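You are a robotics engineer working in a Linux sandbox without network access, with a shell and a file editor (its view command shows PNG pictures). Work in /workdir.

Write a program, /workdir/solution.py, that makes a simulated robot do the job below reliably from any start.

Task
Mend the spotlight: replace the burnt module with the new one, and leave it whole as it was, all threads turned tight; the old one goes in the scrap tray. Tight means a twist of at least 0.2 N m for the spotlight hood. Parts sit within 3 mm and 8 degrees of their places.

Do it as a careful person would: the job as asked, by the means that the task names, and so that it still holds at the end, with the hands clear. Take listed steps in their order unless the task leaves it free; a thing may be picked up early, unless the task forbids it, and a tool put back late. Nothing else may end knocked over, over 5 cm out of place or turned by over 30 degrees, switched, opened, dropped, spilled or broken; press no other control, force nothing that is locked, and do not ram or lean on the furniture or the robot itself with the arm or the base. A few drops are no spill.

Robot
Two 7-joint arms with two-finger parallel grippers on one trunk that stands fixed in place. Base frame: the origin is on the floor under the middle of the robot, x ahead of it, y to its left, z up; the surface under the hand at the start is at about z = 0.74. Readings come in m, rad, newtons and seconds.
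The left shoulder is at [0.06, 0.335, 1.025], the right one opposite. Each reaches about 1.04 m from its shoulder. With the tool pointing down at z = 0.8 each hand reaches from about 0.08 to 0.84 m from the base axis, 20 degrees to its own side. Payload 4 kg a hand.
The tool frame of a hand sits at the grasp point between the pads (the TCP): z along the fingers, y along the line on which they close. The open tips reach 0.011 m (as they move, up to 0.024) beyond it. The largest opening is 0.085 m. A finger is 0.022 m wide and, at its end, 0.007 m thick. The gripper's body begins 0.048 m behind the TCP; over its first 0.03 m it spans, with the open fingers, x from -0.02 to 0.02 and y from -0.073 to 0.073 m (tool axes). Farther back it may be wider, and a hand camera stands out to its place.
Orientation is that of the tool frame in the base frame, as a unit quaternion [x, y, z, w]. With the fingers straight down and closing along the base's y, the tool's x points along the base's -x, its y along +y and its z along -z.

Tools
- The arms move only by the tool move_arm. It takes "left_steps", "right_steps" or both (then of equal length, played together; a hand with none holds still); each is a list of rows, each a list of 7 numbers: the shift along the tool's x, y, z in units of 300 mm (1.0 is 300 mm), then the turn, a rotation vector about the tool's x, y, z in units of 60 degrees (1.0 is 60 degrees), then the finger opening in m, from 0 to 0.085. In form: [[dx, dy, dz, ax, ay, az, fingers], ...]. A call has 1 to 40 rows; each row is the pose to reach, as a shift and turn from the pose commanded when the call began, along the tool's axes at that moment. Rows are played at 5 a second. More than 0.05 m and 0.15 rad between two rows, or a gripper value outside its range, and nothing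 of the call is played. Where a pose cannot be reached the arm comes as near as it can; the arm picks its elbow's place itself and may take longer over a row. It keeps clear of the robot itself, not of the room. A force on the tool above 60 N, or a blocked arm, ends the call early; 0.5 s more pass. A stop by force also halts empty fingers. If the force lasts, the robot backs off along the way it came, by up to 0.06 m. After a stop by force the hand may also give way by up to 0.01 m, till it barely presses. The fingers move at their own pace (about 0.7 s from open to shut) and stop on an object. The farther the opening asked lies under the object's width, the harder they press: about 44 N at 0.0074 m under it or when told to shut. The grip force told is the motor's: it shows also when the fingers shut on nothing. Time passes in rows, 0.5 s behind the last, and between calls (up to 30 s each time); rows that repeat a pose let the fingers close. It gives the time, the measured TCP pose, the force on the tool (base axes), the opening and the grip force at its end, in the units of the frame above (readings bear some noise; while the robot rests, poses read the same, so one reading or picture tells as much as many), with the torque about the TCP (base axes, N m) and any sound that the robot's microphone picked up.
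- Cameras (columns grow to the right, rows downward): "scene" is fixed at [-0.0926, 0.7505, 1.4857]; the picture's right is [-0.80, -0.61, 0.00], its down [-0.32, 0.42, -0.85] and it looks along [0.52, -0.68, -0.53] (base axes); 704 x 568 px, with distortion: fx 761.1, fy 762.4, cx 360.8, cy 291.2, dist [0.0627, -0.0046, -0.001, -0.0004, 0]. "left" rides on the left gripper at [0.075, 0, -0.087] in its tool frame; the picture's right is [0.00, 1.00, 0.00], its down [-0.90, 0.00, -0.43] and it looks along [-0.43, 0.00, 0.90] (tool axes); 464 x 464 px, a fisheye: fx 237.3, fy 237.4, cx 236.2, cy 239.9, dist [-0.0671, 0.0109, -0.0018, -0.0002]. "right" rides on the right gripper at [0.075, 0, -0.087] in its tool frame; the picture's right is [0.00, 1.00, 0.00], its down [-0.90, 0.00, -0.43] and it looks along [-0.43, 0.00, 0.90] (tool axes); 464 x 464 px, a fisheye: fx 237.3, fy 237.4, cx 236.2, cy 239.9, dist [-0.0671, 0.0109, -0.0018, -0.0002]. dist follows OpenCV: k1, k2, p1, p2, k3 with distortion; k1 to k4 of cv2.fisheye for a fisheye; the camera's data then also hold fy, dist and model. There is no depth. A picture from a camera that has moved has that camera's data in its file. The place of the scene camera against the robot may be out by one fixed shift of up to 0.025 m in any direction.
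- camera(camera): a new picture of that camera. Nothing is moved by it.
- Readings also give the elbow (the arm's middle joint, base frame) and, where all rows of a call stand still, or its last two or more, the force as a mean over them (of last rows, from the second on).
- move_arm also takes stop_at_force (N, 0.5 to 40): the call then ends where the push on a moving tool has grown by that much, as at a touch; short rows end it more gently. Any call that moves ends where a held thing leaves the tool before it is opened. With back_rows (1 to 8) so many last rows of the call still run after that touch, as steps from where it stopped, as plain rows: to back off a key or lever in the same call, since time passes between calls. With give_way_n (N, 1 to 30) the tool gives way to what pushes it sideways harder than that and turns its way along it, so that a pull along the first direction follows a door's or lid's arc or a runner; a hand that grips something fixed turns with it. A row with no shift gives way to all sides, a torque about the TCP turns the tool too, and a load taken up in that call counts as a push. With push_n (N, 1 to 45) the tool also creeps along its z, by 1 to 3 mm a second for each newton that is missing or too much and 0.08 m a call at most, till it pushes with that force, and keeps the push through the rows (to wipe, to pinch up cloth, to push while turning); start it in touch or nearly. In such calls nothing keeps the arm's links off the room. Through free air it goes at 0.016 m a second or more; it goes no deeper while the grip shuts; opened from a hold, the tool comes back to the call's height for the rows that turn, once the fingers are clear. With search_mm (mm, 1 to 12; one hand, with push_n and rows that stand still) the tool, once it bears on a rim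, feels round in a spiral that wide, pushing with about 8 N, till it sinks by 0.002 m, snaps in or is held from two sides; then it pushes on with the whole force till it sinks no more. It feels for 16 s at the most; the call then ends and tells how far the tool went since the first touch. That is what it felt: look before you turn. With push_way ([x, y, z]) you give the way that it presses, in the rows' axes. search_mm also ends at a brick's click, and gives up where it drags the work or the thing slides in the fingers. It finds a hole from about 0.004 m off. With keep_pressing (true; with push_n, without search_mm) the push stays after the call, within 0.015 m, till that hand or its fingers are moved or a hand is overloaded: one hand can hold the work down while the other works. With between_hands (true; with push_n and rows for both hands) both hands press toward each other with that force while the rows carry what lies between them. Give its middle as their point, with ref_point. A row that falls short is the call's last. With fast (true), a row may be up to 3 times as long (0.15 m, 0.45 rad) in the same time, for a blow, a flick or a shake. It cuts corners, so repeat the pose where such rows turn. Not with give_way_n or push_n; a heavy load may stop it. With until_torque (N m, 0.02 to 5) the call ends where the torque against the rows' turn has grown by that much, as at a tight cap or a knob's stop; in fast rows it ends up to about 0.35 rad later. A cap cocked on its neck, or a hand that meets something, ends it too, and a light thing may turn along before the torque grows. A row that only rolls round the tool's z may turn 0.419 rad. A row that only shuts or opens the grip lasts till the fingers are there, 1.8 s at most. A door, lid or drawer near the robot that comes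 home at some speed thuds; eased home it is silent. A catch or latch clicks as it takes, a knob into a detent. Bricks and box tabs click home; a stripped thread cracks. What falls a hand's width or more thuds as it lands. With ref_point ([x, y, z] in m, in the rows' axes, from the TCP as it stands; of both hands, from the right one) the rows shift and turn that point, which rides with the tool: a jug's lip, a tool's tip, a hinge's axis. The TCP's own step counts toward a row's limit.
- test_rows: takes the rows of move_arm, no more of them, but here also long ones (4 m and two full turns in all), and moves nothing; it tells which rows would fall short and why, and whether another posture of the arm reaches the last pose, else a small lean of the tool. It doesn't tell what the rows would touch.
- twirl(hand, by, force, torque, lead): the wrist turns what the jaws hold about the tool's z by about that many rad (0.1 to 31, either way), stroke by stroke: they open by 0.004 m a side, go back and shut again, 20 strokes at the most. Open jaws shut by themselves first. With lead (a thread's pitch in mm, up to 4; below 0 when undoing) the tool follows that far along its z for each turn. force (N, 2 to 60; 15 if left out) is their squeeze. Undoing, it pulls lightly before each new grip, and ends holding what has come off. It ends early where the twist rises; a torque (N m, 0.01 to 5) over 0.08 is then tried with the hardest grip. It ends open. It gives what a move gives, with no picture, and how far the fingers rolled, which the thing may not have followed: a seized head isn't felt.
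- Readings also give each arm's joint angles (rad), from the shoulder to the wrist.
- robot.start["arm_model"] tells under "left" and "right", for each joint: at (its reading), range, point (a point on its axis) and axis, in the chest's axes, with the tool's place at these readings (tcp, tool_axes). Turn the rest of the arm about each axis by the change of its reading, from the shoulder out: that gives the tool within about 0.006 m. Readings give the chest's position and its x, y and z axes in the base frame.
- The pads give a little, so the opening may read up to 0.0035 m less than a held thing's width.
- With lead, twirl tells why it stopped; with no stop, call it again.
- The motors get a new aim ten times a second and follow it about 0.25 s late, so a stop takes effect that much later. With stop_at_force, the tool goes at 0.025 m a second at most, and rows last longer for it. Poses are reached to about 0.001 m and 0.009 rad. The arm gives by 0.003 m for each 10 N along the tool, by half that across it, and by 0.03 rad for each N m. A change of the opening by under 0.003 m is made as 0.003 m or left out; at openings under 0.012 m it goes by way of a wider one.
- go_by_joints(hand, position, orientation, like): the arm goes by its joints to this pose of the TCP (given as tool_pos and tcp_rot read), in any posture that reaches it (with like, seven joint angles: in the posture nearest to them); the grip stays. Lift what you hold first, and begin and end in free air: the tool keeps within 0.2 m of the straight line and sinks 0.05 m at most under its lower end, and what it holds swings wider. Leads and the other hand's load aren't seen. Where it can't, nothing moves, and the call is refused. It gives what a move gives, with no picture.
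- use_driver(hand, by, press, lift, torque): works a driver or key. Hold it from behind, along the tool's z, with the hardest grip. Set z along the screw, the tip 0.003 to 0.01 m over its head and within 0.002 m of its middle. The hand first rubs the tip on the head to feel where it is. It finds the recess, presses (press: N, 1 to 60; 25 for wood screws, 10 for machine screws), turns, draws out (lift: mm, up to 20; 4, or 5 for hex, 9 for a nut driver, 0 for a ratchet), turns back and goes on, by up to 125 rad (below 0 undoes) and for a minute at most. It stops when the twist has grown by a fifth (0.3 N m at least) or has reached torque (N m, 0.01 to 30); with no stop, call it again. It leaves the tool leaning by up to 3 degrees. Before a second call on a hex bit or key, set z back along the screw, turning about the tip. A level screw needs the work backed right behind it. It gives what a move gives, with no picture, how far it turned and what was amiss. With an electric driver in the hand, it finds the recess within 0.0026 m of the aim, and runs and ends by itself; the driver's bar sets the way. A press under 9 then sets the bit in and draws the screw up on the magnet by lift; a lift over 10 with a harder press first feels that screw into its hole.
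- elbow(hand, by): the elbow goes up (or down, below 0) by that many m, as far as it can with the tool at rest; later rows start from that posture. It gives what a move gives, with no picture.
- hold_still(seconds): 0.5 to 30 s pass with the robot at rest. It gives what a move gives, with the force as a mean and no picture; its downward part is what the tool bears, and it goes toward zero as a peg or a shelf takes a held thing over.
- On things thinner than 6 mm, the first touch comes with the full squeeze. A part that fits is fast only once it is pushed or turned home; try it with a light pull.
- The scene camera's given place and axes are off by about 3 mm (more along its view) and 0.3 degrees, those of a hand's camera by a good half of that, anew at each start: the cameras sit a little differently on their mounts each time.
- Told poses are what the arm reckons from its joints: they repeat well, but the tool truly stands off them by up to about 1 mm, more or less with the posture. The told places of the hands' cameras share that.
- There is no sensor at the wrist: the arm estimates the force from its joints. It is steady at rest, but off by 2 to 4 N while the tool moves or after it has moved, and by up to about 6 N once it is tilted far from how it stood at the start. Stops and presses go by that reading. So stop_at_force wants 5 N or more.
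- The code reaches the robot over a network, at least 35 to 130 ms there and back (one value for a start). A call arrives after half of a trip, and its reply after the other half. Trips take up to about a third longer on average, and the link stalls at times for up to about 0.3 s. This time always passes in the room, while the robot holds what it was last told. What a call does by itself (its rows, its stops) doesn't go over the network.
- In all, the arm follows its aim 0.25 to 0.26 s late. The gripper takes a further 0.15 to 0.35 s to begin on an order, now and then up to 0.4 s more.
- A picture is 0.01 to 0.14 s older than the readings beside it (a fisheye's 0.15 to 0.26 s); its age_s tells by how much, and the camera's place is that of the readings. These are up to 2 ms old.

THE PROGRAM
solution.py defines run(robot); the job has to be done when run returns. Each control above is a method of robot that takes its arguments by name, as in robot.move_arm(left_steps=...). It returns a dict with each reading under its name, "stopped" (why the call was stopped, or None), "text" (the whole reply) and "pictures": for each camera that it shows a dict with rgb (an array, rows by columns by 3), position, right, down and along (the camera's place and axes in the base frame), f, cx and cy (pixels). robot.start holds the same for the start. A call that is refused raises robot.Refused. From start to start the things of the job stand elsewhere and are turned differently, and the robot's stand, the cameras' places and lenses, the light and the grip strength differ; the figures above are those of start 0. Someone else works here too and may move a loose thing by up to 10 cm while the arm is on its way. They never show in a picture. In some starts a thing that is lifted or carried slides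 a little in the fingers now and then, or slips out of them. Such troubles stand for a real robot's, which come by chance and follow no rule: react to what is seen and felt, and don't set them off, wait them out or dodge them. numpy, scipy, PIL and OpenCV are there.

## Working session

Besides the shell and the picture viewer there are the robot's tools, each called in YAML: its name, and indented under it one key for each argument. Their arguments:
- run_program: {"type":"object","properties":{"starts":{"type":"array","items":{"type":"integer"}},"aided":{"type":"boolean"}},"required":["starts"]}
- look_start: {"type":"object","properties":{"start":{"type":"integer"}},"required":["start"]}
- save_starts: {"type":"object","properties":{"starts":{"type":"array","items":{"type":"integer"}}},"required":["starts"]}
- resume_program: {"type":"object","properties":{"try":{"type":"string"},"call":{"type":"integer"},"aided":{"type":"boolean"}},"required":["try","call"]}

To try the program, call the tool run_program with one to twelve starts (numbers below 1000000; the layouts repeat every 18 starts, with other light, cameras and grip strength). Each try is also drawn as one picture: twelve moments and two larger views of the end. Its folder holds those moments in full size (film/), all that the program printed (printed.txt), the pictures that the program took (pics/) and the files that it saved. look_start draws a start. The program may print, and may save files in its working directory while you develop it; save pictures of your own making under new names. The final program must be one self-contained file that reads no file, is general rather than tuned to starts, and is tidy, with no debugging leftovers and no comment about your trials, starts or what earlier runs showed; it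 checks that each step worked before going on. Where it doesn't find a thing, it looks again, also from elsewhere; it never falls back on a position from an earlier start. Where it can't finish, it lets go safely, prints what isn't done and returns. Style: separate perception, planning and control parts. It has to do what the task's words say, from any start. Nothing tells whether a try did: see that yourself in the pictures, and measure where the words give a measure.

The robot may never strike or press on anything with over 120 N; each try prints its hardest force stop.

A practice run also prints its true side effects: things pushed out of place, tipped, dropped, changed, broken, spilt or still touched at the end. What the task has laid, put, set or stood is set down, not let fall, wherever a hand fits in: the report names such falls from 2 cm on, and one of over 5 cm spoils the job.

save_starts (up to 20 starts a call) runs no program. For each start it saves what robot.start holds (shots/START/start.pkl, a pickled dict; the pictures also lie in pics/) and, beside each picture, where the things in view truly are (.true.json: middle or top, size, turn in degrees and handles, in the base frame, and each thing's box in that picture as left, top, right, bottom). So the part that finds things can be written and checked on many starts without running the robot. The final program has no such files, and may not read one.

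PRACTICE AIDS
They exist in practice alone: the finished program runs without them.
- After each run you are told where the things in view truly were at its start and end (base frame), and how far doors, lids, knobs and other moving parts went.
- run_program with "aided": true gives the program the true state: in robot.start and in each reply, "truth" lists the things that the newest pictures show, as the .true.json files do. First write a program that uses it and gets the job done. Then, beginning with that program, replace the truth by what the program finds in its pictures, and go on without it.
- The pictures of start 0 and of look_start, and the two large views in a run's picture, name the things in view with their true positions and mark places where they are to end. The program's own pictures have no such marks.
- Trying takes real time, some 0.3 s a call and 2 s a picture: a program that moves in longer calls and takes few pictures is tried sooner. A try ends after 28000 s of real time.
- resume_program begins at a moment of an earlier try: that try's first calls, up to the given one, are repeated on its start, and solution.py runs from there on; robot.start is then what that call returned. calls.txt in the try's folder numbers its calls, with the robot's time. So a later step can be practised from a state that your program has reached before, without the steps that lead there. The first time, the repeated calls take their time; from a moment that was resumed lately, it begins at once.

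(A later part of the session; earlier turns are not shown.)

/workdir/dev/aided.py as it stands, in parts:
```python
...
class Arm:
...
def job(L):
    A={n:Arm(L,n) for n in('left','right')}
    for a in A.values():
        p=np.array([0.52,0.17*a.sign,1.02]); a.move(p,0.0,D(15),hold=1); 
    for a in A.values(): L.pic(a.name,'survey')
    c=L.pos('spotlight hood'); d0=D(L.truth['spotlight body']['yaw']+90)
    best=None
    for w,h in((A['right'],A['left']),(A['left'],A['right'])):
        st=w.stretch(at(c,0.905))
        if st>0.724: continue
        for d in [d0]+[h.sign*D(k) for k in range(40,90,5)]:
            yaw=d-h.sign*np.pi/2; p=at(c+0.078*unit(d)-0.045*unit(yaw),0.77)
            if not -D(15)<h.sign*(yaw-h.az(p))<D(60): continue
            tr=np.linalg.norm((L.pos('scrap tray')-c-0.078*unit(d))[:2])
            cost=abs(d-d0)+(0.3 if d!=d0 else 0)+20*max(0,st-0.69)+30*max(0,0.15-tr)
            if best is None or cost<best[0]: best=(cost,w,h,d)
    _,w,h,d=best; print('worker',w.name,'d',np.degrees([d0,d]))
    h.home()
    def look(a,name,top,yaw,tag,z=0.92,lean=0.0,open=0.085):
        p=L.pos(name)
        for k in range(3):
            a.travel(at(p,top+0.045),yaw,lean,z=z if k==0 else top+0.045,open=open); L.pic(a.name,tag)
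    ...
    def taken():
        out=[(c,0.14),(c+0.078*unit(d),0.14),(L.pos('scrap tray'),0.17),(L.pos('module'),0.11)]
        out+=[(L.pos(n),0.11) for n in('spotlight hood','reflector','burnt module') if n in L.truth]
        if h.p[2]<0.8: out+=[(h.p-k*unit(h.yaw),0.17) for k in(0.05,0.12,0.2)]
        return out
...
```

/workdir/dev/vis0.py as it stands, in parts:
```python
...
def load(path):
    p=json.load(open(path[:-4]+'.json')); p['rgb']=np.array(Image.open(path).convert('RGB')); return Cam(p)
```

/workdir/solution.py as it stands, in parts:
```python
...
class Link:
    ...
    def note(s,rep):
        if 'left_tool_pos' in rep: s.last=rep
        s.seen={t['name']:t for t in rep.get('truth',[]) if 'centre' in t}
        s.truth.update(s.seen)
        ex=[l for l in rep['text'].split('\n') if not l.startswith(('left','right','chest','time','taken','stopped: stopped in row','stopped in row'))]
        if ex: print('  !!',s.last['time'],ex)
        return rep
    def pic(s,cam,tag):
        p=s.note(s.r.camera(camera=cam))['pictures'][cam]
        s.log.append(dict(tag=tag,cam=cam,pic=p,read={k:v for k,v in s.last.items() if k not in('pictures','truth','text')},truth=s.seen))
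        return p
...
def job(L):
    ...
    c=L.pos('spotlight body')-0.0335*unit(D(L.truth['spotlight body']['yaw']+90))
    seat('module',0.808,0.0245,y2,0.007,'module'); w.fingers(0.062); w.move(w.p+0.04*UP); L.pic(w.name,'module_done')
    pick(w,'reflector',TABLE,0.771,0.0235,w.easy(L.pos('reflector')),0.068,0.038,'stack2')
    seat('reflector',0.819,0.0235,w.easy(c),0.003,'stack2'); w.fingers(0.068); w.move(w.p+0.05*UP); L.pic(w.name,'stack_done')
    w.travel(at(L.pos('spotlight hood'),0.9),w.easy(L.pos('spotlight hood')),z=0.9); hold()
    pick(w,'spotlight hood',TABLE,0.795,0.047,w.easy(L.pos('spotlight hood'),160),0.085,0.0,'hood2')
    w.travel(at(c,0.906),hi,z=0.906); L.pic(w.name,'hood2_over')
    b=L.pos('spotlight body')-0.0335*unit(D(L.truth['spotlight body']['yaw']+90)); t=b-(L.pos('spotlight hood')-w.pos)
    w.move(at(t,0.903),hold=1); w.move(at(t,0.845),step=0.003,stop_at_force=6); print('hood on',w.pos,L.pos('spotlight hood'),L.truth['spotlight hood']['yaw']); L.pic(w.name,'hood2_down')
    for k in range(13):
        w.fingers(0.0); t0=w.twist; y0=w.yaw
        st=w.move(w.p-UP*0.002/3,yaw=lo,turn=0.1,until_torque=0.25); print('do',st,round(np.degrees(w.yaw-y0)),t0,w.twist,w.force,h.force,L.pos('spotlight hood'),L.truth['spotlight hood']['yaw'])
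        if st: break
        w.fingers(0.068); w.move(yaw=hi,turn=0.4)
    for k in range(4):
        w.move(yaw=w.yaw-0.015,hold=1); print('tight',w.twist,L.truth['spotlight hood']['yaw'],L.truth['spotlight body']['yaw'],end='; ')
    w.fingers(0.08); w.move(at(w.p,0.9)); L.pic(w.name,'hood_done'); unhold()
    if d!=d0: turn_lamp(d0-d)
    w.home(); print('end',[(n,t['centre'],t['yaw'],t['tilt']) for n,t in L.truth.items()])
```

```bash
mkdir -p /workdir/dev/src && cd /workdir/dev/src && cat > a_common.py <<'E'
"""Replace the burnt module of a spotlight.

One hand holds the lamp by its driver box.  The other unscrews the hood, lifts out the optics (lens and
reflector) and the burnt module, sets the new module on its pins and closes the lamp again.  The burnt
module goes in the scrap tray.  Everything is found with the two hand cameras.
"""
from dataclasses import dataclass, replace

import cv2
import numpy as np
from scipy import ndimage
from scipy.optimize import least_squares
from scipy.spatial.transform import Rotation

# ======================================================================================================
# Geometry (metres, radians, base frame)
# ======================================================================================================

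rad = np.radians
UP = np.array([0.0, 0.0, 1.0])
TABLE = 0.74


@dataclass(frozen=True)
class Part:
    """A round part of the lamp and the way in which it is taken."""
    name: str
    radius: float
    height: float
    seat: float      # height of its foot when it sits in the lamp
    grip: float      # height of the TCP over its foot when it is held
    opening: float   # finger opening to go round it
    squeeze: float   # finger opening asked to hold it


HOOD = Part("hood", 0.029, 0.055, 0.800, 0.047, 0.085, 0.0)
OPTICS = Part("lens and reflector", 0.0235, 0.031, 0.819, 0.0235, 0.068, 0.038)
OLD = Part("burnt module", 0.021, 0.011, 0.808, 0.0245, 0.062, 0.033)
NEW = Part("new module", 0.021, 0.011, 0.808, 0.0245, 0.062, 0.033)

LAMP_TOP = HOOD.seat + HOOD.height
PITCH = 0.002
BOX_OFFSET, BOX_LENGTH, BOX_WIDTH, BOX_TOP = 0.078, 0.100, 0.036, 0.773
TRAY_SIZE, TRAY_RIM, TRAY_FLOOR = (0.13, 0.11), 0.772, 0.744


class Trouble(Exception):
    """A step did not work."""


def unit(angle):
    return np.array([np.cos(angle), np.sin(angle), 0.0])


def bearing(vector):
    return float(np.arctan2(vector[1], vector[0]))


def wrap(angle, period=2 * np.pi):
    return (angle + period / 2) % period - period / 2


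def at(point, z):
    return np.array([point[0], point[1], z])


def apart(a, b):
    """Distance of two points as seen from above."""
    return float(np.hypot(a[0] - b[0], a[1] - b[1]))


@dataclass(frozen=True)
class Pose:
    """A pose of the TCP.  The fingers point down and lean towards `yaw`; the camera is on the other side."""
    position: np.ndarray
    yaw: float
    lean: float = 0.0

    @property
    def frame(self):
        return Rotation.from_euler("ZY", [self.yaw, np.pi - self.lean]).as_matrix()

    def level(self, z):
        return replace(self, position=at(self.position, z))

    def shifted(self, shift):
        return replace(self, position=self.position + shift)

    def backed(self, distance):
        return self.shifted(-distance * self.frame[:, 2])

    def turned(self, angle):
        return replace(self, yaw=self.yaw + angle)

    def towards(self, other, share):
        return Pose(self.position + share * (other.position - self.position),
                    self.yaw + share * (other.yaw - self.yaw), self.lean + share * (other.lean - self.lean))


@dataclass(frozen=True)
class Lamp:
    """The lamp's axis, and the direction in which its driver box lies."""
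    axis: np.ndarray
    heading: float

    @property
    def box(self):
        return at(self.axis + BOX_OFFSET * unit(self.heading), BOX_TOP)


@dataclass(frozen=True)
class Tray:
    centre: np.ndarray
    angle: float

E
cat > c_planning.py <<'E'

# ======================================================================================================
# Planning
# ======================================================================================================

WRIST_TO_TCP = 0.3095
FULL_STRETCH = 0.724    # shoulder to wrist, with the elbow still a little bent
EASY_STRETCH = 0.70
TRAVEL = 0.905          # TCP height at which a held hood clears the lamp
AMPLE = 0.025           # more clearance than this is no better
HOLD_LEAN = rad(35)
STROKE = rad(160), rad(280)    # wrist rolls between which the camera keeps away from the holding hand


@dataclass(frozen=True)
class Side:
    """Where an arm stands and what it reaches."""
    name: str
    sign: int

    @property
    def shoulder(self):
        return np.array([0.06, 0.335 * self.sign, 1.025])

    def outward(self, point):
        return bearing(point - self.shoulder)

    def pose(self, point, roll=rad(20), lean=0.0):
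        """The wrist can roll from about 0 to 300 degrees, counted from the arm's own direction."""
        return Pose(point, self.outward(point) + self.sign * roll, lean)

    def roll(self, pose):
        return self.sign * (pose.yaw - self.outward(pose.position))

    def stretch(self, pose):
        return float(np.linalg.norm(pose.backed(WRIST_TO_TCP).position - self.shoulder))

    def posture(self, pose):
        """Rough joint angles of the elbow-up posture at a pose."""
        angles = [-self.sign * self.outward(pose.position), 0.5, -0.2, 1.4, 0.1, 1.3, 2.9 - self.roll(pose)]
        return [float(angle) for angle in angles]


LEFT, RIGHT = Side("left", 1), Side("right", -1)


def hand_spheres(pose, opening):
    """The hand as spheres: rows of x, y, z, radius."""
    half = opening / 2
    fingers = np.array([[0, half + 0.006, 0.008, 0.013], [0, half + 0.016, -0.025, 0.017],
                        [0, 0.053, -0.065, 0.023]])
    body = np.array([[0.078, 0, -0.095, 0.033], [0, 0, -0.10, 0.045], [0, 0, -0.17, 0.05], [0, 0, -0.25, 0.05]])
    spheres = np.vstack([fingers, fingers * [1, -1, 1, 1], body])
    spheres[:, :3] = pose.position + spheres[:, :3] @ pose.frame.T
    return spheres


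def block_posts(centre, angle, size, top, radius=0.012):
    """A rectangular block as upright posts: rows of x, y, top, radius."""
    steps = [np.linspace(-1, 1, int(edge / 0.015) + 1) * (edge / 2 - radius) for edge in size]
    return np.array([[*(centre + a * unit(angle) + b * unit(angle + np.pi / 2))[:2], top, radius]
                     for a in steps[0] for b in steps[1]])


def box_posts(lamp):
    return block_posts(lamp.box, lamp.heading, (BOX_WIDTH, BOX_LENGTH), BOX_TOP)


def post_clearance(spheres, posts):
    if len(posts) == 0:
        return 1.0
    beside = np.linalg.norm(spheres[:, None, :2] - posts[None, :, :2], axis=2) - posts[None, :, 3]
    above = spheres[:, None, 2] - posts[None, :, 2]
    gaps = np.where(above > 0, np.hypot(np.maximum(beside, 0), above), beside)
    return float((gaps - spheres[:, None, 3]).min())


class Bench:
    """What is known to stand on the table, and the plans that follow from it."""

    def __init__(self, lamp, tray, loose, border):
        self.lamp = lamp
        self.tray = tray
        self.loose = loose       # part -> place of its foot on the table
        self.border = border     # points at which the bare table ends: its edges, the leaflet
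        self.lamp_top = LAMP_TOP
        self.holding_hand = None

    def posts(self, without=()):
        posts = [[[*place[:2], TABLE + part.height + 0.003, part.radius]]
                 for part, place in self.loose.items() if part not in without]
        if "lamp" not in without:
            posts += [[[*self.lamp.axis[:2], self.lamp_top, HOOD.radius]], box_posts(self.lamp)]
        if "tray" not in without:
            posts.append(block_posts(self.tray.centre, self.tray.angle, TRAY_SIZE, TRAY_RIM))
        return np.vstack(posts) if posts else np.zeros((0, 4))

    def clearance(self, spheres, without=()):
        """Least gap between the spheres and the things.  What stands at the border leans away from the table."""
        beside = np.linalg.norm(spheres[:, None, :2] - self.border[None], axis=2).min(axis=1)
        gaps = [post_clearance(spheres, self.posts(without)),
                (beside + 0.35 * (spheres[:, 2] - TABLE) - spheres[:, 3]).min()]
        if self.holding_hand is not None:
            other = hand_spheres(self.holding_hand, BOX_WIDTH)
            between = np.linalg.norm(spheres[:, None, :3] - other[None, :, :3], axis=2)
            gaps.append((between - spheres[:, None, 3] - other[None, :, 3]).min())
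        return float(min(gaps))

    def hand_clearance(self, pose, opening, without=()):
        return min(AMPLE, self.clearance(hand_spheres(pose, opening), without))

    def choose_roles(self):
        """Return the working side, the holding side and the heading to which the lamp is turned for them."""
        options = []
        for worker, holder in ((RIGHT, LEFT), (LEFT, RIGHT)):
            stretch = worker.stretch(Pose(at(self.lamp.axis, TRAVEL), 0.0))
            for turn in rad(np.arange(-150, 151, 5)):
                lamp = replace(self.lamp, heading=self.lamp.heading + turn)
                hold = holding_pose(holder, lamp)
                if not rad(-10) <= holder.roll(hold) <= rad(50):
                    continue
                swept = np.vstack([box_posts(replace(lamp, heading=heading))
                                   for heading in np.linspace(self.lamp.heading, lamp.heading, 12)])
                swept[:, 2] = TABLE
                spheres = np.vstack([hand_spheres(hold, 0.056), swept])
                room = self.clearance(spheres, without=("lamp", NEW))
                in_the_way = self.clearance(spheres, without=("lamp",)) < min(room, AMPLE)
                cost = (abs(turn) + 0.4 * (abs(turn) > 0.01) + 0.7 * in_the_way + 100 * max(0, AMPLE - room)
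                        + 30 * max(0, stretch - 0.69) + 100 * max(0, holder.stretch(hold.backed(0.07)) - EASY_STRETCH)
                        + 100 * (stretch > FULL_STRETCH) + 100 * (room < 0.002))
                options.append((cost, worker, holder, lamp.heading, in_the_way))
        return min(options, key=lambda option: option[0])[1:]

    def grasps(self, side, part, foot, without=()):
        """All ways to take a part whose foot is at a place, as pairs of cost and pose."""
        options = []
        for lean in rad([0, 8, 16, 24, 32]):
            for roll in rad(np.arange(10, 301, 10) if lean == 0 else np.arange(0, 31, 10)):
                pose = grasp_pose(side, part, foot, roll, lean)
                if side.stretch(pose.shifted(0.05 * UP)) <= FULL_STRETCH:
                    room = self.hand_clearance(pose, part.opening, without=(part, *without))
                    options.append((100 * (AMPLE - room) + 2 * lean + 10 * (room < 0.002), pose))
        return options

    def best_grasp(self, side, part, foot, present_yaw, without=()):
        """The cheapest grasp and its cost; the cost is infinite where there is none."""
        options = [(cost + 0.05 * abs(pose.yaw - present_yaw), pose)
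                   for cost, pose in self.grasps(side, part, foot, without)]
        return min(options, key=lambda option: option[0], default=(np.inf, None))

    def parking_place(self, part, sides, near, keep_clear=np.zeros((0, 4))):
        """A bare place on the table where each of the sides can put and take the part."""
        places = [np.array([x, y, TABLE]) for x in np.arange(0.32, 0.70, 0.02) for y in np.arange(-0.44, 0.45, 0.02)]
        places.sort(key=lambda place: apart(place, near) + 0.5 * place[0])
        best = None
        for place in places:
            poses = [grasp_pose(side, part, place) for side in sides]
            if any(side.stretch(pose.level(TRAVEL)) > EASY_STRETCH for side, pose in zip(sides, poses)):
                continue
            halo = np.array([[*place, 0.045]])
            room = min(self.clearance(halo, without=(part,)), post_clearance(halo, keep_clear),
                       *(self.hand_clearance(pose, part.opening, without=(part,)) for pose in poses))
            if room >= AMPLE:
                return place
            if best is None or room > best[0]:
                best = room, place
        if best is None or best[0] < 0:
            raise Trouble(f"there is no room on the table for the {part.name}")
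        return best[1]


def grasp_pose(side, part, foot, roll=rad(20), lean=0.0):
    """The pose at which the pads lie on the part's sides."""
    pose = side.pose(foot + part.grip * UP, roll, lean)
    return pose.shifted(-min(part.grip - part.height / 2, 0.02) * np.tan(lean) * unit(pose.yaw))


def holding_pose(side, lamp):
    """The pose at which a hand holds the near end of the driver box, leaning away from the lamp."""
    yaw = wrap(lamp.heading - side.sign * np.pi / 2)
    return Pose(at(lamp.box - 0.045 * unit(yaw), 0.77), yaw, HOLD_LEAN)

E
cat > d_control.py <<'E'

# ======================================================================================================
# Control
# ======================================================================================================

class Link:
    """The robot and its newest readings."""

    def __init__(self, robot):
        self.robot = robot
        self.readings = robot.start

    def call(self, control, **arguments):
        try:
            reply = getattr(self.robot, control)(**arguments)
        except self.robot.Refused as refusal:
            raise Trouble(f"{control} was refused: {refusal}") from refusal
        if "left_tool_pos" in reply:
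            self.readings = reply
        return reply


class Arm:
    """One arm.  It keeps track of the commanded pose, from which the rows of a move are counted."""

    def __init__(self, link, side):
        self.link = link
        self.side = side
        self.opening = 0.085
        self.aim = side.pose(self.position)
        self.adopt_measured_pose()

    def reading(self, name):
        return np.array(self.link.readings[f"{self.side.name}_{name}"])

    position = property(lambda self: self.reading("tool_pos"))
    frame = property(lambda self: Rotation.from_quat(self.reading("tcp_rot")).as_matrix())
    force = property(lambda self: self.reading("wrist_force"))
    twist = property(lambda self: float(self.reading("wrist_torque")[2]))
    width = property(lambda self: float(self.reading("gripper_width")))

    def adopt_measured_pose(self):
        yaw = self.aim.yaw + wrap(bearing(self.frame[:, 1]) - np.pi / 2 - self.aim.yaw)
        self.aim = Pose(self.position, yaw, self.aim.lean)
        self.aim_frame = self.frame

    def is_at(self, pose, tolerance=0.004):
        askew = Rotation.from_matrix(self.frame @ pose.frame.T).magnitude()
        return np.linalg.norm(self.position - pose.position) < tolerance and askew < 0.06

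    def play(self, way, **options):
        """Play poses as the rows of one call.  Return why it was stopped, or None."""
        rows = [[*map(float, self.aim_frame.T @ (pose.position - self.aim.position) / 0.3),
                 *map(float, Rotation.from_matrix(self.aim_frame.T @ pose.frame).as_rotvec() / (np.pi / 3)),
                 float(self.opening)] for pose in way]
        stopped = self.link.call("move_arm", **{f"{self.side.name}_steps": rows}, **options)["stopped"]
        start, end = self.aim, way[-1]
        if not stopped:
            self.aim, self.aim_frame = end, end.frame
        elif "on the row's line" in stopped and start.yaw == end.yaw:
            line = end.position - start.position
            self.aim = start.towards(end, np.clip((self.position - start.position) @ line / (line @ line), 0, 1))
        else:
            self.adopt_measured_pose()
        return stopped

    def move(self, *poses, opening=None, step=0.04, turn=None, **options):
        """Set the fingers, then go through the poses on straight lines.  Return why it was stopped, or None."""
        way, last = [], self.aim
        if opening is not None and opening != self.opening:
            self.opening = opening
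            way.append(last)
        for pose in poses:
            distance = np.linalg.norm(pose.position - last.position)
            only_rolls = distance < 1e-6 and pose.lean == last.lean == 0 and np.allclose(self.aim_frame[2, :2], 0)
            angle = np.hypot(pose.yaw - last.yaw, pose.lean - last.lean)
            count = max(1, int(np.ceil(max(distance / step, angle / (turn or (0.4 if only_rolls else 0.135))))))
            way += [last.towards(pose, (k + 1) / count) for k in range(count)] + [pose]
            last = pose
        while way:
            count = min(40, next((k for k, pose in enumerate(way) if abs(pose.yaw - self.aim.yaw) > 2.9), len(way)))
            stopped = self.play(way[:count], **options)
            if stopped:
                return stopped
            way = way[count:]
        return None

    def go(self, *poses, **options):
        """Move through free air and make sure that the hand arrived."""
        for attempt in range(2):
            stopped = self.move(*poses, **options)
            if stopped:
                raise Trouble(f"the {self.side.name} arm was {stopped}")
            if self.is_at(poses[-1]):
                return
            self.adopt_measured_pose()
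            poses = poses[-1:]
        raise Trouble(f"the {self.side.name} hand did not get to {np.round(poses[-1].position, 3)}")

    def travel(self, goal, height=TRAVEL, opening=None):
        """Rise to a height, go across and come down on the goal."""
        start = self.aim.level(max(height, self.aim.position[2]))
        over = goal.level(max(height, goal.position[2]))
        way = [start] if start.position[2] > self.aim.position[2] + 0.002 else []
        spare = over.yaw - start.yaw
        spare -= np.clip(spare, *(np.array([-1, 1]) * (0.3 + 3.3 * apart(start.position, over.position))))
        if spare and start.lean == 0:
            way += [(way or [self.aim])[0].turned(spare)]
        way += [over] + ([goal] if over.position[2] > goal.position[2] else [])
        self.go(*way, opening=opening)

    def settle(self, pose, tolerance=0.0004):
        """Go to a pose and take out what the joints' friction leaves over."""
        self.go(pose)
        for attempt in range(2):
            error = at(pose.position - self.position, 0.0)
            if np.linalg.norm(error) < tolerance:
                return
            self.move(self.aim.shifted(error))

    def lower(self, z, force=6, step=0.003):
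        """Go straight down to a height.  Return whether something was touched on the way."""
        return self.move(self.aim.level(z), step=step, stop_at_force=force) is not None

    def set_fingers(self, opening):
        self.opening = opening
        self.play([self.aim] * 2)

    def take_posture(self, pose):
        """Go to a pose with the elbow up and the wrist in the middle of its range."""
        self.link.call("go_by_joints", hand=self.side.name, position=[float(x) for x in pose.position],
                       orientation=[float(x) for x in Rotation.from_matrix(pose.frame).as_quat()],
                       like=self.side.posture(pose))
        self.aim, self.aim_frame = pose, pose.frame
        if not self.is_at(pose):
            self.adopt_measured_pose()
            raise Trouble(f"the {self.side.name} arm did not get into its posture")

    def withdraw(self):
        self.travel(self.side.pose(np.array([0.36, 0.33 * self.side.sign, 0.98])), height=0.92)

E
cd /workdir && cat > /tmp/p.py <<'E'
import json,time
for f in 'a_common c_planning'.split(): exec(open(f'dev/src/{f}.py').read())
def axes(yaw,lean=0.0):
    c,s=np.cos(yaw),np.sin(yaw)
    return np.array([[-c,-s,0],[-s,c,0],[0,0,-1.0]]).T@Rotation.from_rotvec([0,-lean,0]).as_matrix()
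print(abs(axes(0.4,0.3)-Pose(UP,0.4,0.3).frame).max())
for i,T in enumerate(json.load(open('dev/layouts.json'))):
    c=at(T['spotlight hood']['centre'],TABLE); lamp=Lamp(c,rad(T['spotlight body']['yaw']+90))
    t=T.get('scrap tray',dict(centre=[0.65,0.25],yaw=0)); tray=Tray(at(t['centre'],TABLE),rad(t['yaw']))
    m=at(T['module']['centre'],TABLE)
    xb=max(c[0]+0.17,m[0]+0.05,tray.centre[0]+0.09)
    border=np.array([[xb,y] for y in np.arange(-.3,.3,0.01)]+[[0.22,y] for y in np.arange(-.5,.5,0.01)])
    B=Bench(lamp,tray,{NEW:m},border); t0=time.time()
    w,h,d,way=B.choose_roles(); B.lamp=replace(lamp,heading=d); hp=holding_pose(h,B.lamp)
    room=B.hand_clearance(hp,0.056,without=('lamp',)); B.holding_hand=hp
    cost,g=B.best_grasp(w,NEW,m,0)
    ps=[]
    for p in (HOOD,OPTICS,OLD):
        B.loose[p]=B.parking_place(p,[w] if p is not OLD or w is LEFT else [w,LEFT],c); ps.append(np.round(B.loose[p][:2],2).tolist())
    print(i,w.name,int(np.degrees(lamp.heading)),int(np.degrees(d)),way,'roll',int(np.degrees(h.roll(hp))),'room %.3f st %.3f'%(room,w.stretch(Pose(at(c,TRAVEL),0))),'grasp %.2f'%cost,g and int(np.degrees(g.lean)),ps,'%.1fs'%(time.time()-t0))
    if i==1:
        for z in (0.8325,0.847,0.905): print([int(1000*B.clearance(hand_spheres(w.pose(at(c,z),rad(r)),0.068),without=('lamp',))) for r in range(0,330,20)])
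E
python3 /tmp/p.py
```

```text
1.1102230246251565e-16
0 right 72 72 False roll 15 room 0.025 st 0.582 grasp 0.00 0 [[0.42, -0.1], [0.32, -0.06], [0.44, -0.22]] 1.0s
1 right 51 61 False roll -5 room 0.025 st 0.645 grasp 0.00 0 [[0.46, 0.0], [0.36, 0.02], [0.44, -0.12]] 0.9s
[10, 17, 25, 24, 7, 4, 18, 19, 11, 10, 17, 25, 35, 40, 33, 32, 19]
[13, 20, 28, 27, 11, 8, 21, 21, 13, 13, 20, 28, 42, 48, 42, 34, 21]
[42, 42, 47, 56, 43, 41, 51, 56, 48, 42, 42, 47, 57, 70, 74, 64, 56]
2 right 44 58 False roll -5 room 0.025 st 0.688 grasp 0.00 0 [[0.54, -0.04], [0.48, -0.12], [0.44, 0.0]] 0.6s
3 right 51 51 True roll 1 room 0.015 st 0.583 grasp 14.18 0 [[0.48, -0.22], [0.52, -0.32], [0.38, -0.22]] 0.5s
4 right 12 52 False roll -7 room 0.025 st 0.681 grasp 0.00 0 [[0.58, -0.16], [0.48, -0.2], [0.46, 0.0]] 0.7s
5 right 14 49 False roll -8 room 0.025 st 0.566 grasp 0.00 0 [[0.4, -0.04], [0.44, -0.16], [0.32, -0.14]] 0.8s
6 right -19 50 False roll -8 room 0.025 st 0.656 grasp 0.84 24 [[0.56, -0.16], [0.46, -0.1], [0.42, -0.2]] 0.7s
7 left -36 -56 False roll -4 room 0.025 st 0.589 grasp 13.27 0 [[0.42, 0.04], [0.32, 0.02], [0.48, 0.14]] 0.7s
8 left -71 -71 False roll 8 room 0.025 st 0.629 grasp 0.28 8 [[0.44, 0.02], [0.5, 0.12], [0.38, 0.1]] 0.6s
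9 right -11 58 False roll 0 room 0.025 st 0.661 grasp 0.01 0 [[0.54, -0.14], [0.46, -0.06], [0.44, -0.18]] 0.7s
10 left -3 -58 False roll -6 room 0.025 st 0.688 grasp 15.20 24 [[0.54, 0.04], [0.44, 0.04], [0.58, 0.16]] 0.6s
11 left 21 -54 False roll -8 room 0.025 st 0.718 grasp 16.83 32 [[0.6, 0.1], [0.52, 0.16], [0.52, 0.04]] 0.5s
12 right -28 52 False roll -5 room 0.025 st 0.645 grasp 0.00 0 [[0.54, -0.16], [0.46, -0.1], [0.4, -0.2]] 0.7s
13 left -12 -52 False roll -8 room 0.025 st 0.570 grasp 2.79 24 [[0.38, 0.0], [0.32, 0.08], [0.36, 0.18]] 0.7s
14 left -67 -67 False roll 1 room 0.025 st 0.620 grasp 0.87 24 [[0.42, 0.0], [0.32, -0.04], [0.36, 0.08]] 0.6s
15 right 42 57 False roll -6 room 0.025 st 0.665 grasp 0.00 0 [[0.52, -0.06], [0.42, -0.04], [0.44, -0.16]] 0.8s
16 right 26 51 False roll -6 room 0.025 st 0.580 grasp 0.00 0 [[0.44, -0.1], [0.34, -0.06], [0.32, -0.16]] 0.9s
17 left -13 -78 False roll 11 room 0.025 st 0.678 grasp 16.49 32 [[0.48, 0.02], [0.38, -0.02], [0.56, 0.1]] 0.6s
```

```bash
cd /workdir/dev/src && sed -i 's/STROKE = rad(160), rad(280) /STROKE = rad(170), rad(290) /' c_planning.py && cat > x_truthjob.py <<'E'

import pickle
np.set_printoptions(suppress=True, precision=4)
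NAME={HOOD:'spotlight hood',OPTICS:'reflector',OLD:'burnt module',NEW:'module'}
class DevLink(Link):
    def __init__(s,robot):
        super().__init__(robot); s.truth={}; s.log=[]; s.calls=[]; s.note(robot.start)
    def note(s,rep):
        s.seen={t['name']:t for t in rep.get('truth',[]) if 'centre' in t}; s.truth.update(s.seen)
    def call(s,control,**kw):
        rep=super().call(control,**kw); s.note(rep)
        ex=[l for l in rep['text'].split('\n') if not l.startswith(('left','right','chest','time','taken','stopped: stopped in row','stopped in row'))]
        if ex: print('  !!',s.readings['time'],ex)
        if rep['stopped'] and 'as much as was asked' not in rep['stopped']: print('  STOP',s.readings['time'],rep['stopped'])
        s.calls.append(dict(control=control,read=s.read(),truth=s.seen,stopped=rep['stopped']))
        return rep
    def read(s): return {k:v for k,v in s.readings.items() if k not in('pictures','truth','text','arm_model')}
    def pic(s,arm,tag):
        p=s.call('camera',camera=arm.side.name)['pictures'][arm.side.name]
        s.log.append(dict(tag=tag,cam=arm.side.name,pic=p,read=s.read(),truth=s.seen,known=dict(s.truth)))
    def pos(s,n): return np.array(s.truth[NAME.get(n,n)]['centre'])
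    def lamp(s):
        d=rad(s.truth['spotlight body']['yaw']+90); return Lamp(at(s.pos('spotlight body')-0.0335*unit(d),TABLE),d)
    def tray(s): return Tray(at(s.pos('scrap tray'),TABLE),rad(s.truth['scrap tray']['yaw']))
def run(robot):
    L=DevLink(robot)
    try: job(L)
    except Trouble as t: print('TROUBLE',L.readings['time'],t)
    finally:
        pickle.dump(L.log,open('log.pkl','wb')); pickle.dump(L.calls,open('calls.pkl','wb'))
class Lost(Exception): pass
def job(L):
    A={s:Arm(L,s) for s in(LEFT,RIGHT)}
    def say(*a): print('%.0f'%L.readings['time'],*a)
    todo=list(A.values())
    for k in range(4):
        if not todo: break
        a=todo.pop(0)
        try: a.take_posture(Pose(np.array([0.54,0.18*a.side.sign,1.03]),0.0,rad(18))); say('posture',a.side.name,a.reading('joint angles'))
        except Trouble as t: say(t); todo.append(a)
    for a in A.values(): L.pic(a,'survey')
    lf=L.truth['leaflet']; e=unit(rad(lf['yaw'])); n=np.array([-e[1],e[0],0]); n*=np.sign(n[0])
    border=np.array([(np.array(lf['centre'])-n*0.0965+e*k)[:2] for k in np.arange(-.21,.211,0.01)]+[[0.22,y] for y in np.arange(-.5,.5,0.01)])
    B=Bench(L.lamp(),L.tray(),{NEW:at(L.pos(NEW),TABLE)},border); d0=B.lamp.heading
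    ws,hs,d,way=B.choose_roles(); w,h=A[ws],A[hs]; say('worker',ws.name,np.degrees([d0,d]),way)
    def inhand(a,part,tag):
        t=L.truth[NAME[part]]; say('   hand',tag,part.name,np.round(1000*a.frame.T@(L.pos(part)-a.position),1),'tilt',t['tilt'],'yaw',round(np.degrees(wrap(rad(t['yaw'])-a.aim.yaw))),a.width)
    def check(a,part):
        if abs(a.width-2*part.radius)>0.004: raise Lost()
    def take(a,part,base,choose=None,tag=''):
        for k in range(5):
            foot=at(B.loose[part] if base==TABLE else B.lamp.axis,base)
            pose=choose(foot) if choose else B.best_grasp(a.side,part,foot,a.aim.yaw,without=() if base==TABLE else ('lamp',))[1]
            if pose is None: raise Trouble('no grasp')
            up=pose.level(base+part.height+0.045)
            a.travel(up,height=TRAVEL if apart(a.aim.position,up.position)>0.02 else 0,opening=part.opening); L.pic(a,tag+'_look')
            seen=at(L.pos(part),base)
            if base==TABLE: B.loose[part]=seen
            if apart(seen,foot)>0.01: say('MOVED',part.name,foot,seen); continue
            if L.truth[NAME[part]]['tilt']>10: raise Trouble('tilted '+str(L.truth[NAME[part]]))
            pose=pose.shifted(seen-foot); a.go(pose.shifted(0.015*UP),pose,step=0.02); L.pic(a,tag+'_at')
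            if apart(L.pos(part),seen)>0.004: say('MOVED LATE',part.name,seen,L.pos(part)); a.go(up); continue
            a.set_fingers(part.squeeze); inhand(a,part,'shut')
            a.move(a.aim.shifted(0.015*UP),step=0.008); a.move(a.aim.shifted(0.015*UP)); L.pic(a,tag+'_up'); inhand(a,part,'up')
            try: check(a,part)
            except Lost: say('LOST at lift',L.truth[NAME[part]]); a.set_fingers(part.opening); continue
            B.loose.pop(part,None); return a.aim
        raise Trouble('could not take '+part.name)
    def carry(a,part,goal,height=TRAVEL):
        try: a.travel(goal,height)
        except Trouble as t:
            if 'left the tool' in str(t): raise Lost()
            raise
        inhand(a,part,'carried'); check(a,part)
    def put(a,part,foot,tag,lean=0.0,opening=None,height=TRAVEL):
        pose=grasp_pose(a.side,part,foot,rad(20),lean); carry(a,part,pose.shifted(0.015*UP),height); L.pic(a,tag+'_low')
        hit=a.lower(pose.position[2]-0.006); say('put',tag,hit,round(a.position[2]-pose.position[2],4),a.width)
        a.move(a.aim.level(foot[2]+part.height+0.045),opening=opening or part.opening); L.pic(a,tag+'_put'); B.loose[part]=at(L.pos(part),TABLE)
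    def lost(a,part):
        say('LOST',part.name); L.pic(a,'lost'); a.set_fingers(0.085); a.move(a.aim.level(0.95)); L.pic(a,'lost'); say(L.truth); B.loose[part]=at(L.pos(part),TABLE)
    def park(a,part,sides,tag,near=None,lean=0.0,keep=np.zeros((0,4)),height=TRAVEL):
        try: put(a,part,B.parking_place(part,sides,B.lamp.axis if near is None else near,keep),tag,lean,height=height)
        except Lost: lost(a,part)
    def turn_lamp(d):
        by=d-B.lamp.heading
        for k in range(3):
            c=B.lamp.axis; pose=ws.pose(at(c,0.9),rad(150)).turned(-by/2) if k==0 else replace(pose,position=at(c,0.9))
            w.travel(pose,opening=0.085); L.pic(w,'preturn'); B.lamp=L.lamp()
            if apart(c,B.lamp.axis)<0.01: break
            say('LAMP MOVED',c,B.lamp.axis)
        pose=replace(pose,position=at(B.lamp.axis,0.847)); w.go(pose.level(0.88),pose,step=0.02)
        y0=L.truth['spotlight hood']['yaw']-L.truth['spotlight body']['yaw']
        w.go(pose.turned(by),opening=0.0,turn=0.1); tw=w.twist; w.go(w.aim.level(0.9),opening=0.08); L.pic(w,'turned'); B.lamp=L.lamp()
        say('turned',np.degrees([d,B.lamp.heading]),tw,'rel',y0,L.truth['spotlight hood']['yaw']-L.truth['spotlight body']['yaw'])
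    P=Bench(replace(B.lamp,heading=d),B.tray,B.loose,border); P.holding_hand=holding_pose(hs,P.lamp)
    def handy(): return sum(c<0.8 and p.lean==0 for c,p in P.grasps(ws,NEW,B.loose[NEW]))>=14
    if way or not handy():
        fs=min((LEFT,RIGHT),key=lambda s:B.best_grasp(s,NEW,B.loose[NEW],0)[0]+0.3*(s is not ws)); f=A[fs]; say('fetch',fs.name)
        A[LEFT if fs is RIGHT else RIGHT].withdraw()
        pose=take(f,NEW,TABLE,tag='fetch'); B.holding_hand=P.holding_hand
        keep=np.vstack([box_posts(replace(B.lamp,heading=x)) for x in np.linspace(d0,d,10)]+[[[*B.lamp.axis[:2],0.8,0.07]]])
        spot=B.parking_place(NEW,{fs,ws},B.lamp.axis,keep); B.holding_hand=None
        try: put(f,NEW,spot,'fetch',pose.lean)
        except Lost: lost(f,NEW)
        if f is h: h.withdraw()
    else: h.withdraw()
    if abs(d-d0)>0.01: turn_lamp(d)
    w.travel(ws.pose(at(B.lamp.axis,0.91),STROKE[0]+0.5),opening=0.085); L.pic(w,'lamp'); B.lamp=L.lamp()
    for k in range(3):
        hp=holding_pose(hs,B.lamp); h.travel(hp.backed(0.07),height=0.92,opening=0.056); L.pic(h,'prehold')
        if apart(L.lamp().axis,B.lamp.axis)<0.005: break
        say('LAMP MOVED',B.lamp,L.lamp()); B.lamp=L.lamp()
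    h.go(hp,step=0.015); h.set_fingers(0.0); say('hold',h.width,h.force,h.reading('joint angles')); B.holding_hand=hp
    for r in (290,50,170):
        w.travel(ws.pose(at(B.lamp.axis,0.905),rad(r))); L.pic(w,'calib'); say('calib',w.reading('joint angles'))
    B.lamp=L.lamp(); c=B.lamp.axis
    lo,hi=sorted(ws.pose(c,r).yaw for r in STROKE)
    w.go(Pose(at(c,0.905),lo)); w.go(Pose(at(c,0.847),lo),step=0.02); L.pic(w,'athood')
    for k in range(16):
        w.move(Pose(w.aim.position+UP*PITCH/3,hi),opening=0.0); say('undo',w.twist,h.twist,w.force,h.force,w.width,L.pos(HOOD),L.truth['spotlight hood']['yaw'])
        if k>=7:
            z=w.aim.position[2]; f0=w.force; st=w.lower(z+0.006,force=7,step=0.002); say('pull',st,w.position[2]-z,w.force-f0,L.pos(HOOD))
            if not st: break
            w.move(w.aim.level(z))
        w.go(replace(w.aim,yaw=lo),opening=0.068)
    else: raise Trouble('hood stuck')
    L.pic(w,'hood0'); inhand(w,HOOD,'off'); w.move(w.aim.level(TRAVEL),step=0.015); L.pic(w,'hood_up'); inhand(w,HOOD,'up'); B.lamp_top=0.85
    park(w,HOOD,[ws],'hood')
    take(w,OPTICS,OPTICS.seat,tag='optics'); B.lamp_top=0.822; park(w,OPTICS,[ws],'optics',height=0.88)
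    take(w,OLD,OLD.seat,tag='old'); B.lamp_top=0.815; say('old yaw',L.truth['burnt module']['yaw'],L.truth['spotlight body']['yaw'])
    park(w,OLD,{ws,LEFT},'old',height=0.88)
    plan={}
    def aligned(foot):
        delta=rad(L.truth['spotlight body']['yaw']-L.truth['module']['yaw'])
        seats=[(cst,p) for cst,p in B.grasps(ws,NEW,at(c,NEW.seat),('lamp',)) if p.lean==0]; best=None
        for cst,p in B.grasps(ws,NEW,foot):
            if p.lean: continue
            for n in range(-3,4):
                q=Pose(at(c,NEW.seat+NEW.grip),p.yaw+delta+n*np.pi)
                if not rad(10)<=ws.roll(q)<=rad(300): continue
                k=cst+100*(AMPLE-B.hand_clearance(q,NEW.opening,('lamp',)))+0.05*(abs(p.yaw-w.aim.yaw)+abs(q.yaw-p.yaw))
                if best is None or k<best[0]: best=k,p,q
        if best is None: raise Trouble('module out of reach')
        plan['yaw']=best[2].yaw; say('aligned',round(best[0],2),np.degrees([ws.roll(best[1]),ws.roll(best[2])])); return best[1]
    def seat(part,yaw,rise,tag,hover):
        z=part.seat+part.grip
        carry(w,part,Pose(at(c,z+hover),yaw),0.89); L.pic(w,tag+'_over')
        for k in range(4):
            t=L.lamp().axis-(L.pos(part)-w.position)
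            if part is NEW: yaw=w.aim.yaw+wrap(rad(L.truth['spotlight body']['yaw']-L.truth['module']['yaw']),np.pi)
            try: w.settle(Pose(at(t,z+rise+0.005),yaw))
            except Trouble as e:
                if 'left the tool' in str(e): raise Lost()
                raise
            L.pic(w,tag+'_near'); inhand(w,part,'near'); check(w,part)
            w.lower(z-0.006,force=6 if part is not NEW else 10,step=0.002); say('seat',tag,round(w.position[2]-z,4),L.pos(part),w.width)
            if L.truth[NAME[part]]['foot_top_z'][0]<part.seat+(0.0015 if part is not HOOD else 0.008): return
            w.move(w.aim.level(z+rise+0.005))
        raise Trouble('not seated')
    def fit(part,choose,rise,tag,hover):
        for k in range(3):
            take(w,part,TABLE,choose,tag)
            try: seat(part,plan['yaw'] if part is NEW else hi if part is HOOD else B.best_grasp(ws,part,at(c,part.seat),w.aim.yaw,('lamp',))[1].yaw,rise,tag,hover); return
            except Lost: lost(w,part)
        raise Trouble('fit')
    fit(NEW,aligned,0.007,'new',0.08); w.move(w.aim.level(0.864),opening=0.062); L.pic(w,'new_done'); B.lamp_top=0.822
    fit(OPTICS,None,0.003,'optics2',0.07); w.move(w.aim.level(0.895),opening=0.068); L.pic(w,'optics_done'); B.lamp_top=0.85
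    fit(HOOD,None,0.05,'hood2',0.063); L.pic(w,'hood2_down'); B.lamp_top=LAMP_TOP; say('hood on',w.twist,h.twist)
    h0=h.twist; total=0; free=None
    for k in range(16):
        y0=w.aim.yaw; st=w.move(Pose(w.aim.position-UP*PITCH*(y0-lo)/2/np.pi,lo),opening=0.0,turn=0.1,until_torque=0.4); total+=y0-w.aim.yaw
        say('do',bool(st),round(np.degrees(total)),w.twist,round(h.twist-h0,2),w.force,h.force,L.pos(HOOD),L.truth['spotlight hood']['yaw']-L.truth['spotlight body']['yaw'])
        if free is None: free=w.twist
        if w.twist-free>0.3 and h.twist-h0<-0.2: break
        if w.aim.yaw-lo<0.2: w.go(Pose(at(c,w.aim.position[2]),hi),opening=0.068)
    for k in range(3):
        w.move(w.aim.turned(-0.015)); say('tight',w.twist,round(h.twist-h0,2),L.truth['spotlight hood']['yaw']-L.truth['spotlight body']['yaw'])
    w.move(w.aim.level(0.9),opening=0.08); say('free',w.twist,round(h.twist-h0,2)); L.pic(w,'hood_done')
    h.go(hp.backed(0.07),opening=0.056,step=0.02); h.withdraw(); B.holding_hand=None; B.lamp=L.lamp()
    if abs(d-d0)>0.01: turn_lamp(d0)
    le=A[LEFT]
    if w is not le: w.withdraw()
    for k in range(3):
        take(le,OLD,TABLE,tag='old2')
        try:
            for j in range(3):
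                t=B.tray.centre; pose=LEFT.pose(at(t-0.04*unit(LEFT.outward(t)),0.87)); carry(le,OLD,pose); L.pic(le,'tray'); B.tray=L.tray()
                if apart(t,B.tray.centre)<0.01: break
                say('TRAY MOVED',t,B.tray.centre)
            put(le,OLD,at(B.tray.centre,TRAY_FLOOR),'tray',opening=0.054,height=0.85); break
        except Lost: lost(le,OLD)
    le.withdraw(); say('end',[(n,t['centre'],t['yaw'],t['tilt']) for n,t in L.truth.items()])
E
cd /workdir && cat dev/src/{a_common,c_planning,d_control,x_truthjob}.py > solution.py && python3 -c "import ast;ast.parse(open('solution.py').read())" && python3 -m pyflakes solution.py 2>/dev/null | head
```

```text
(no output)
```

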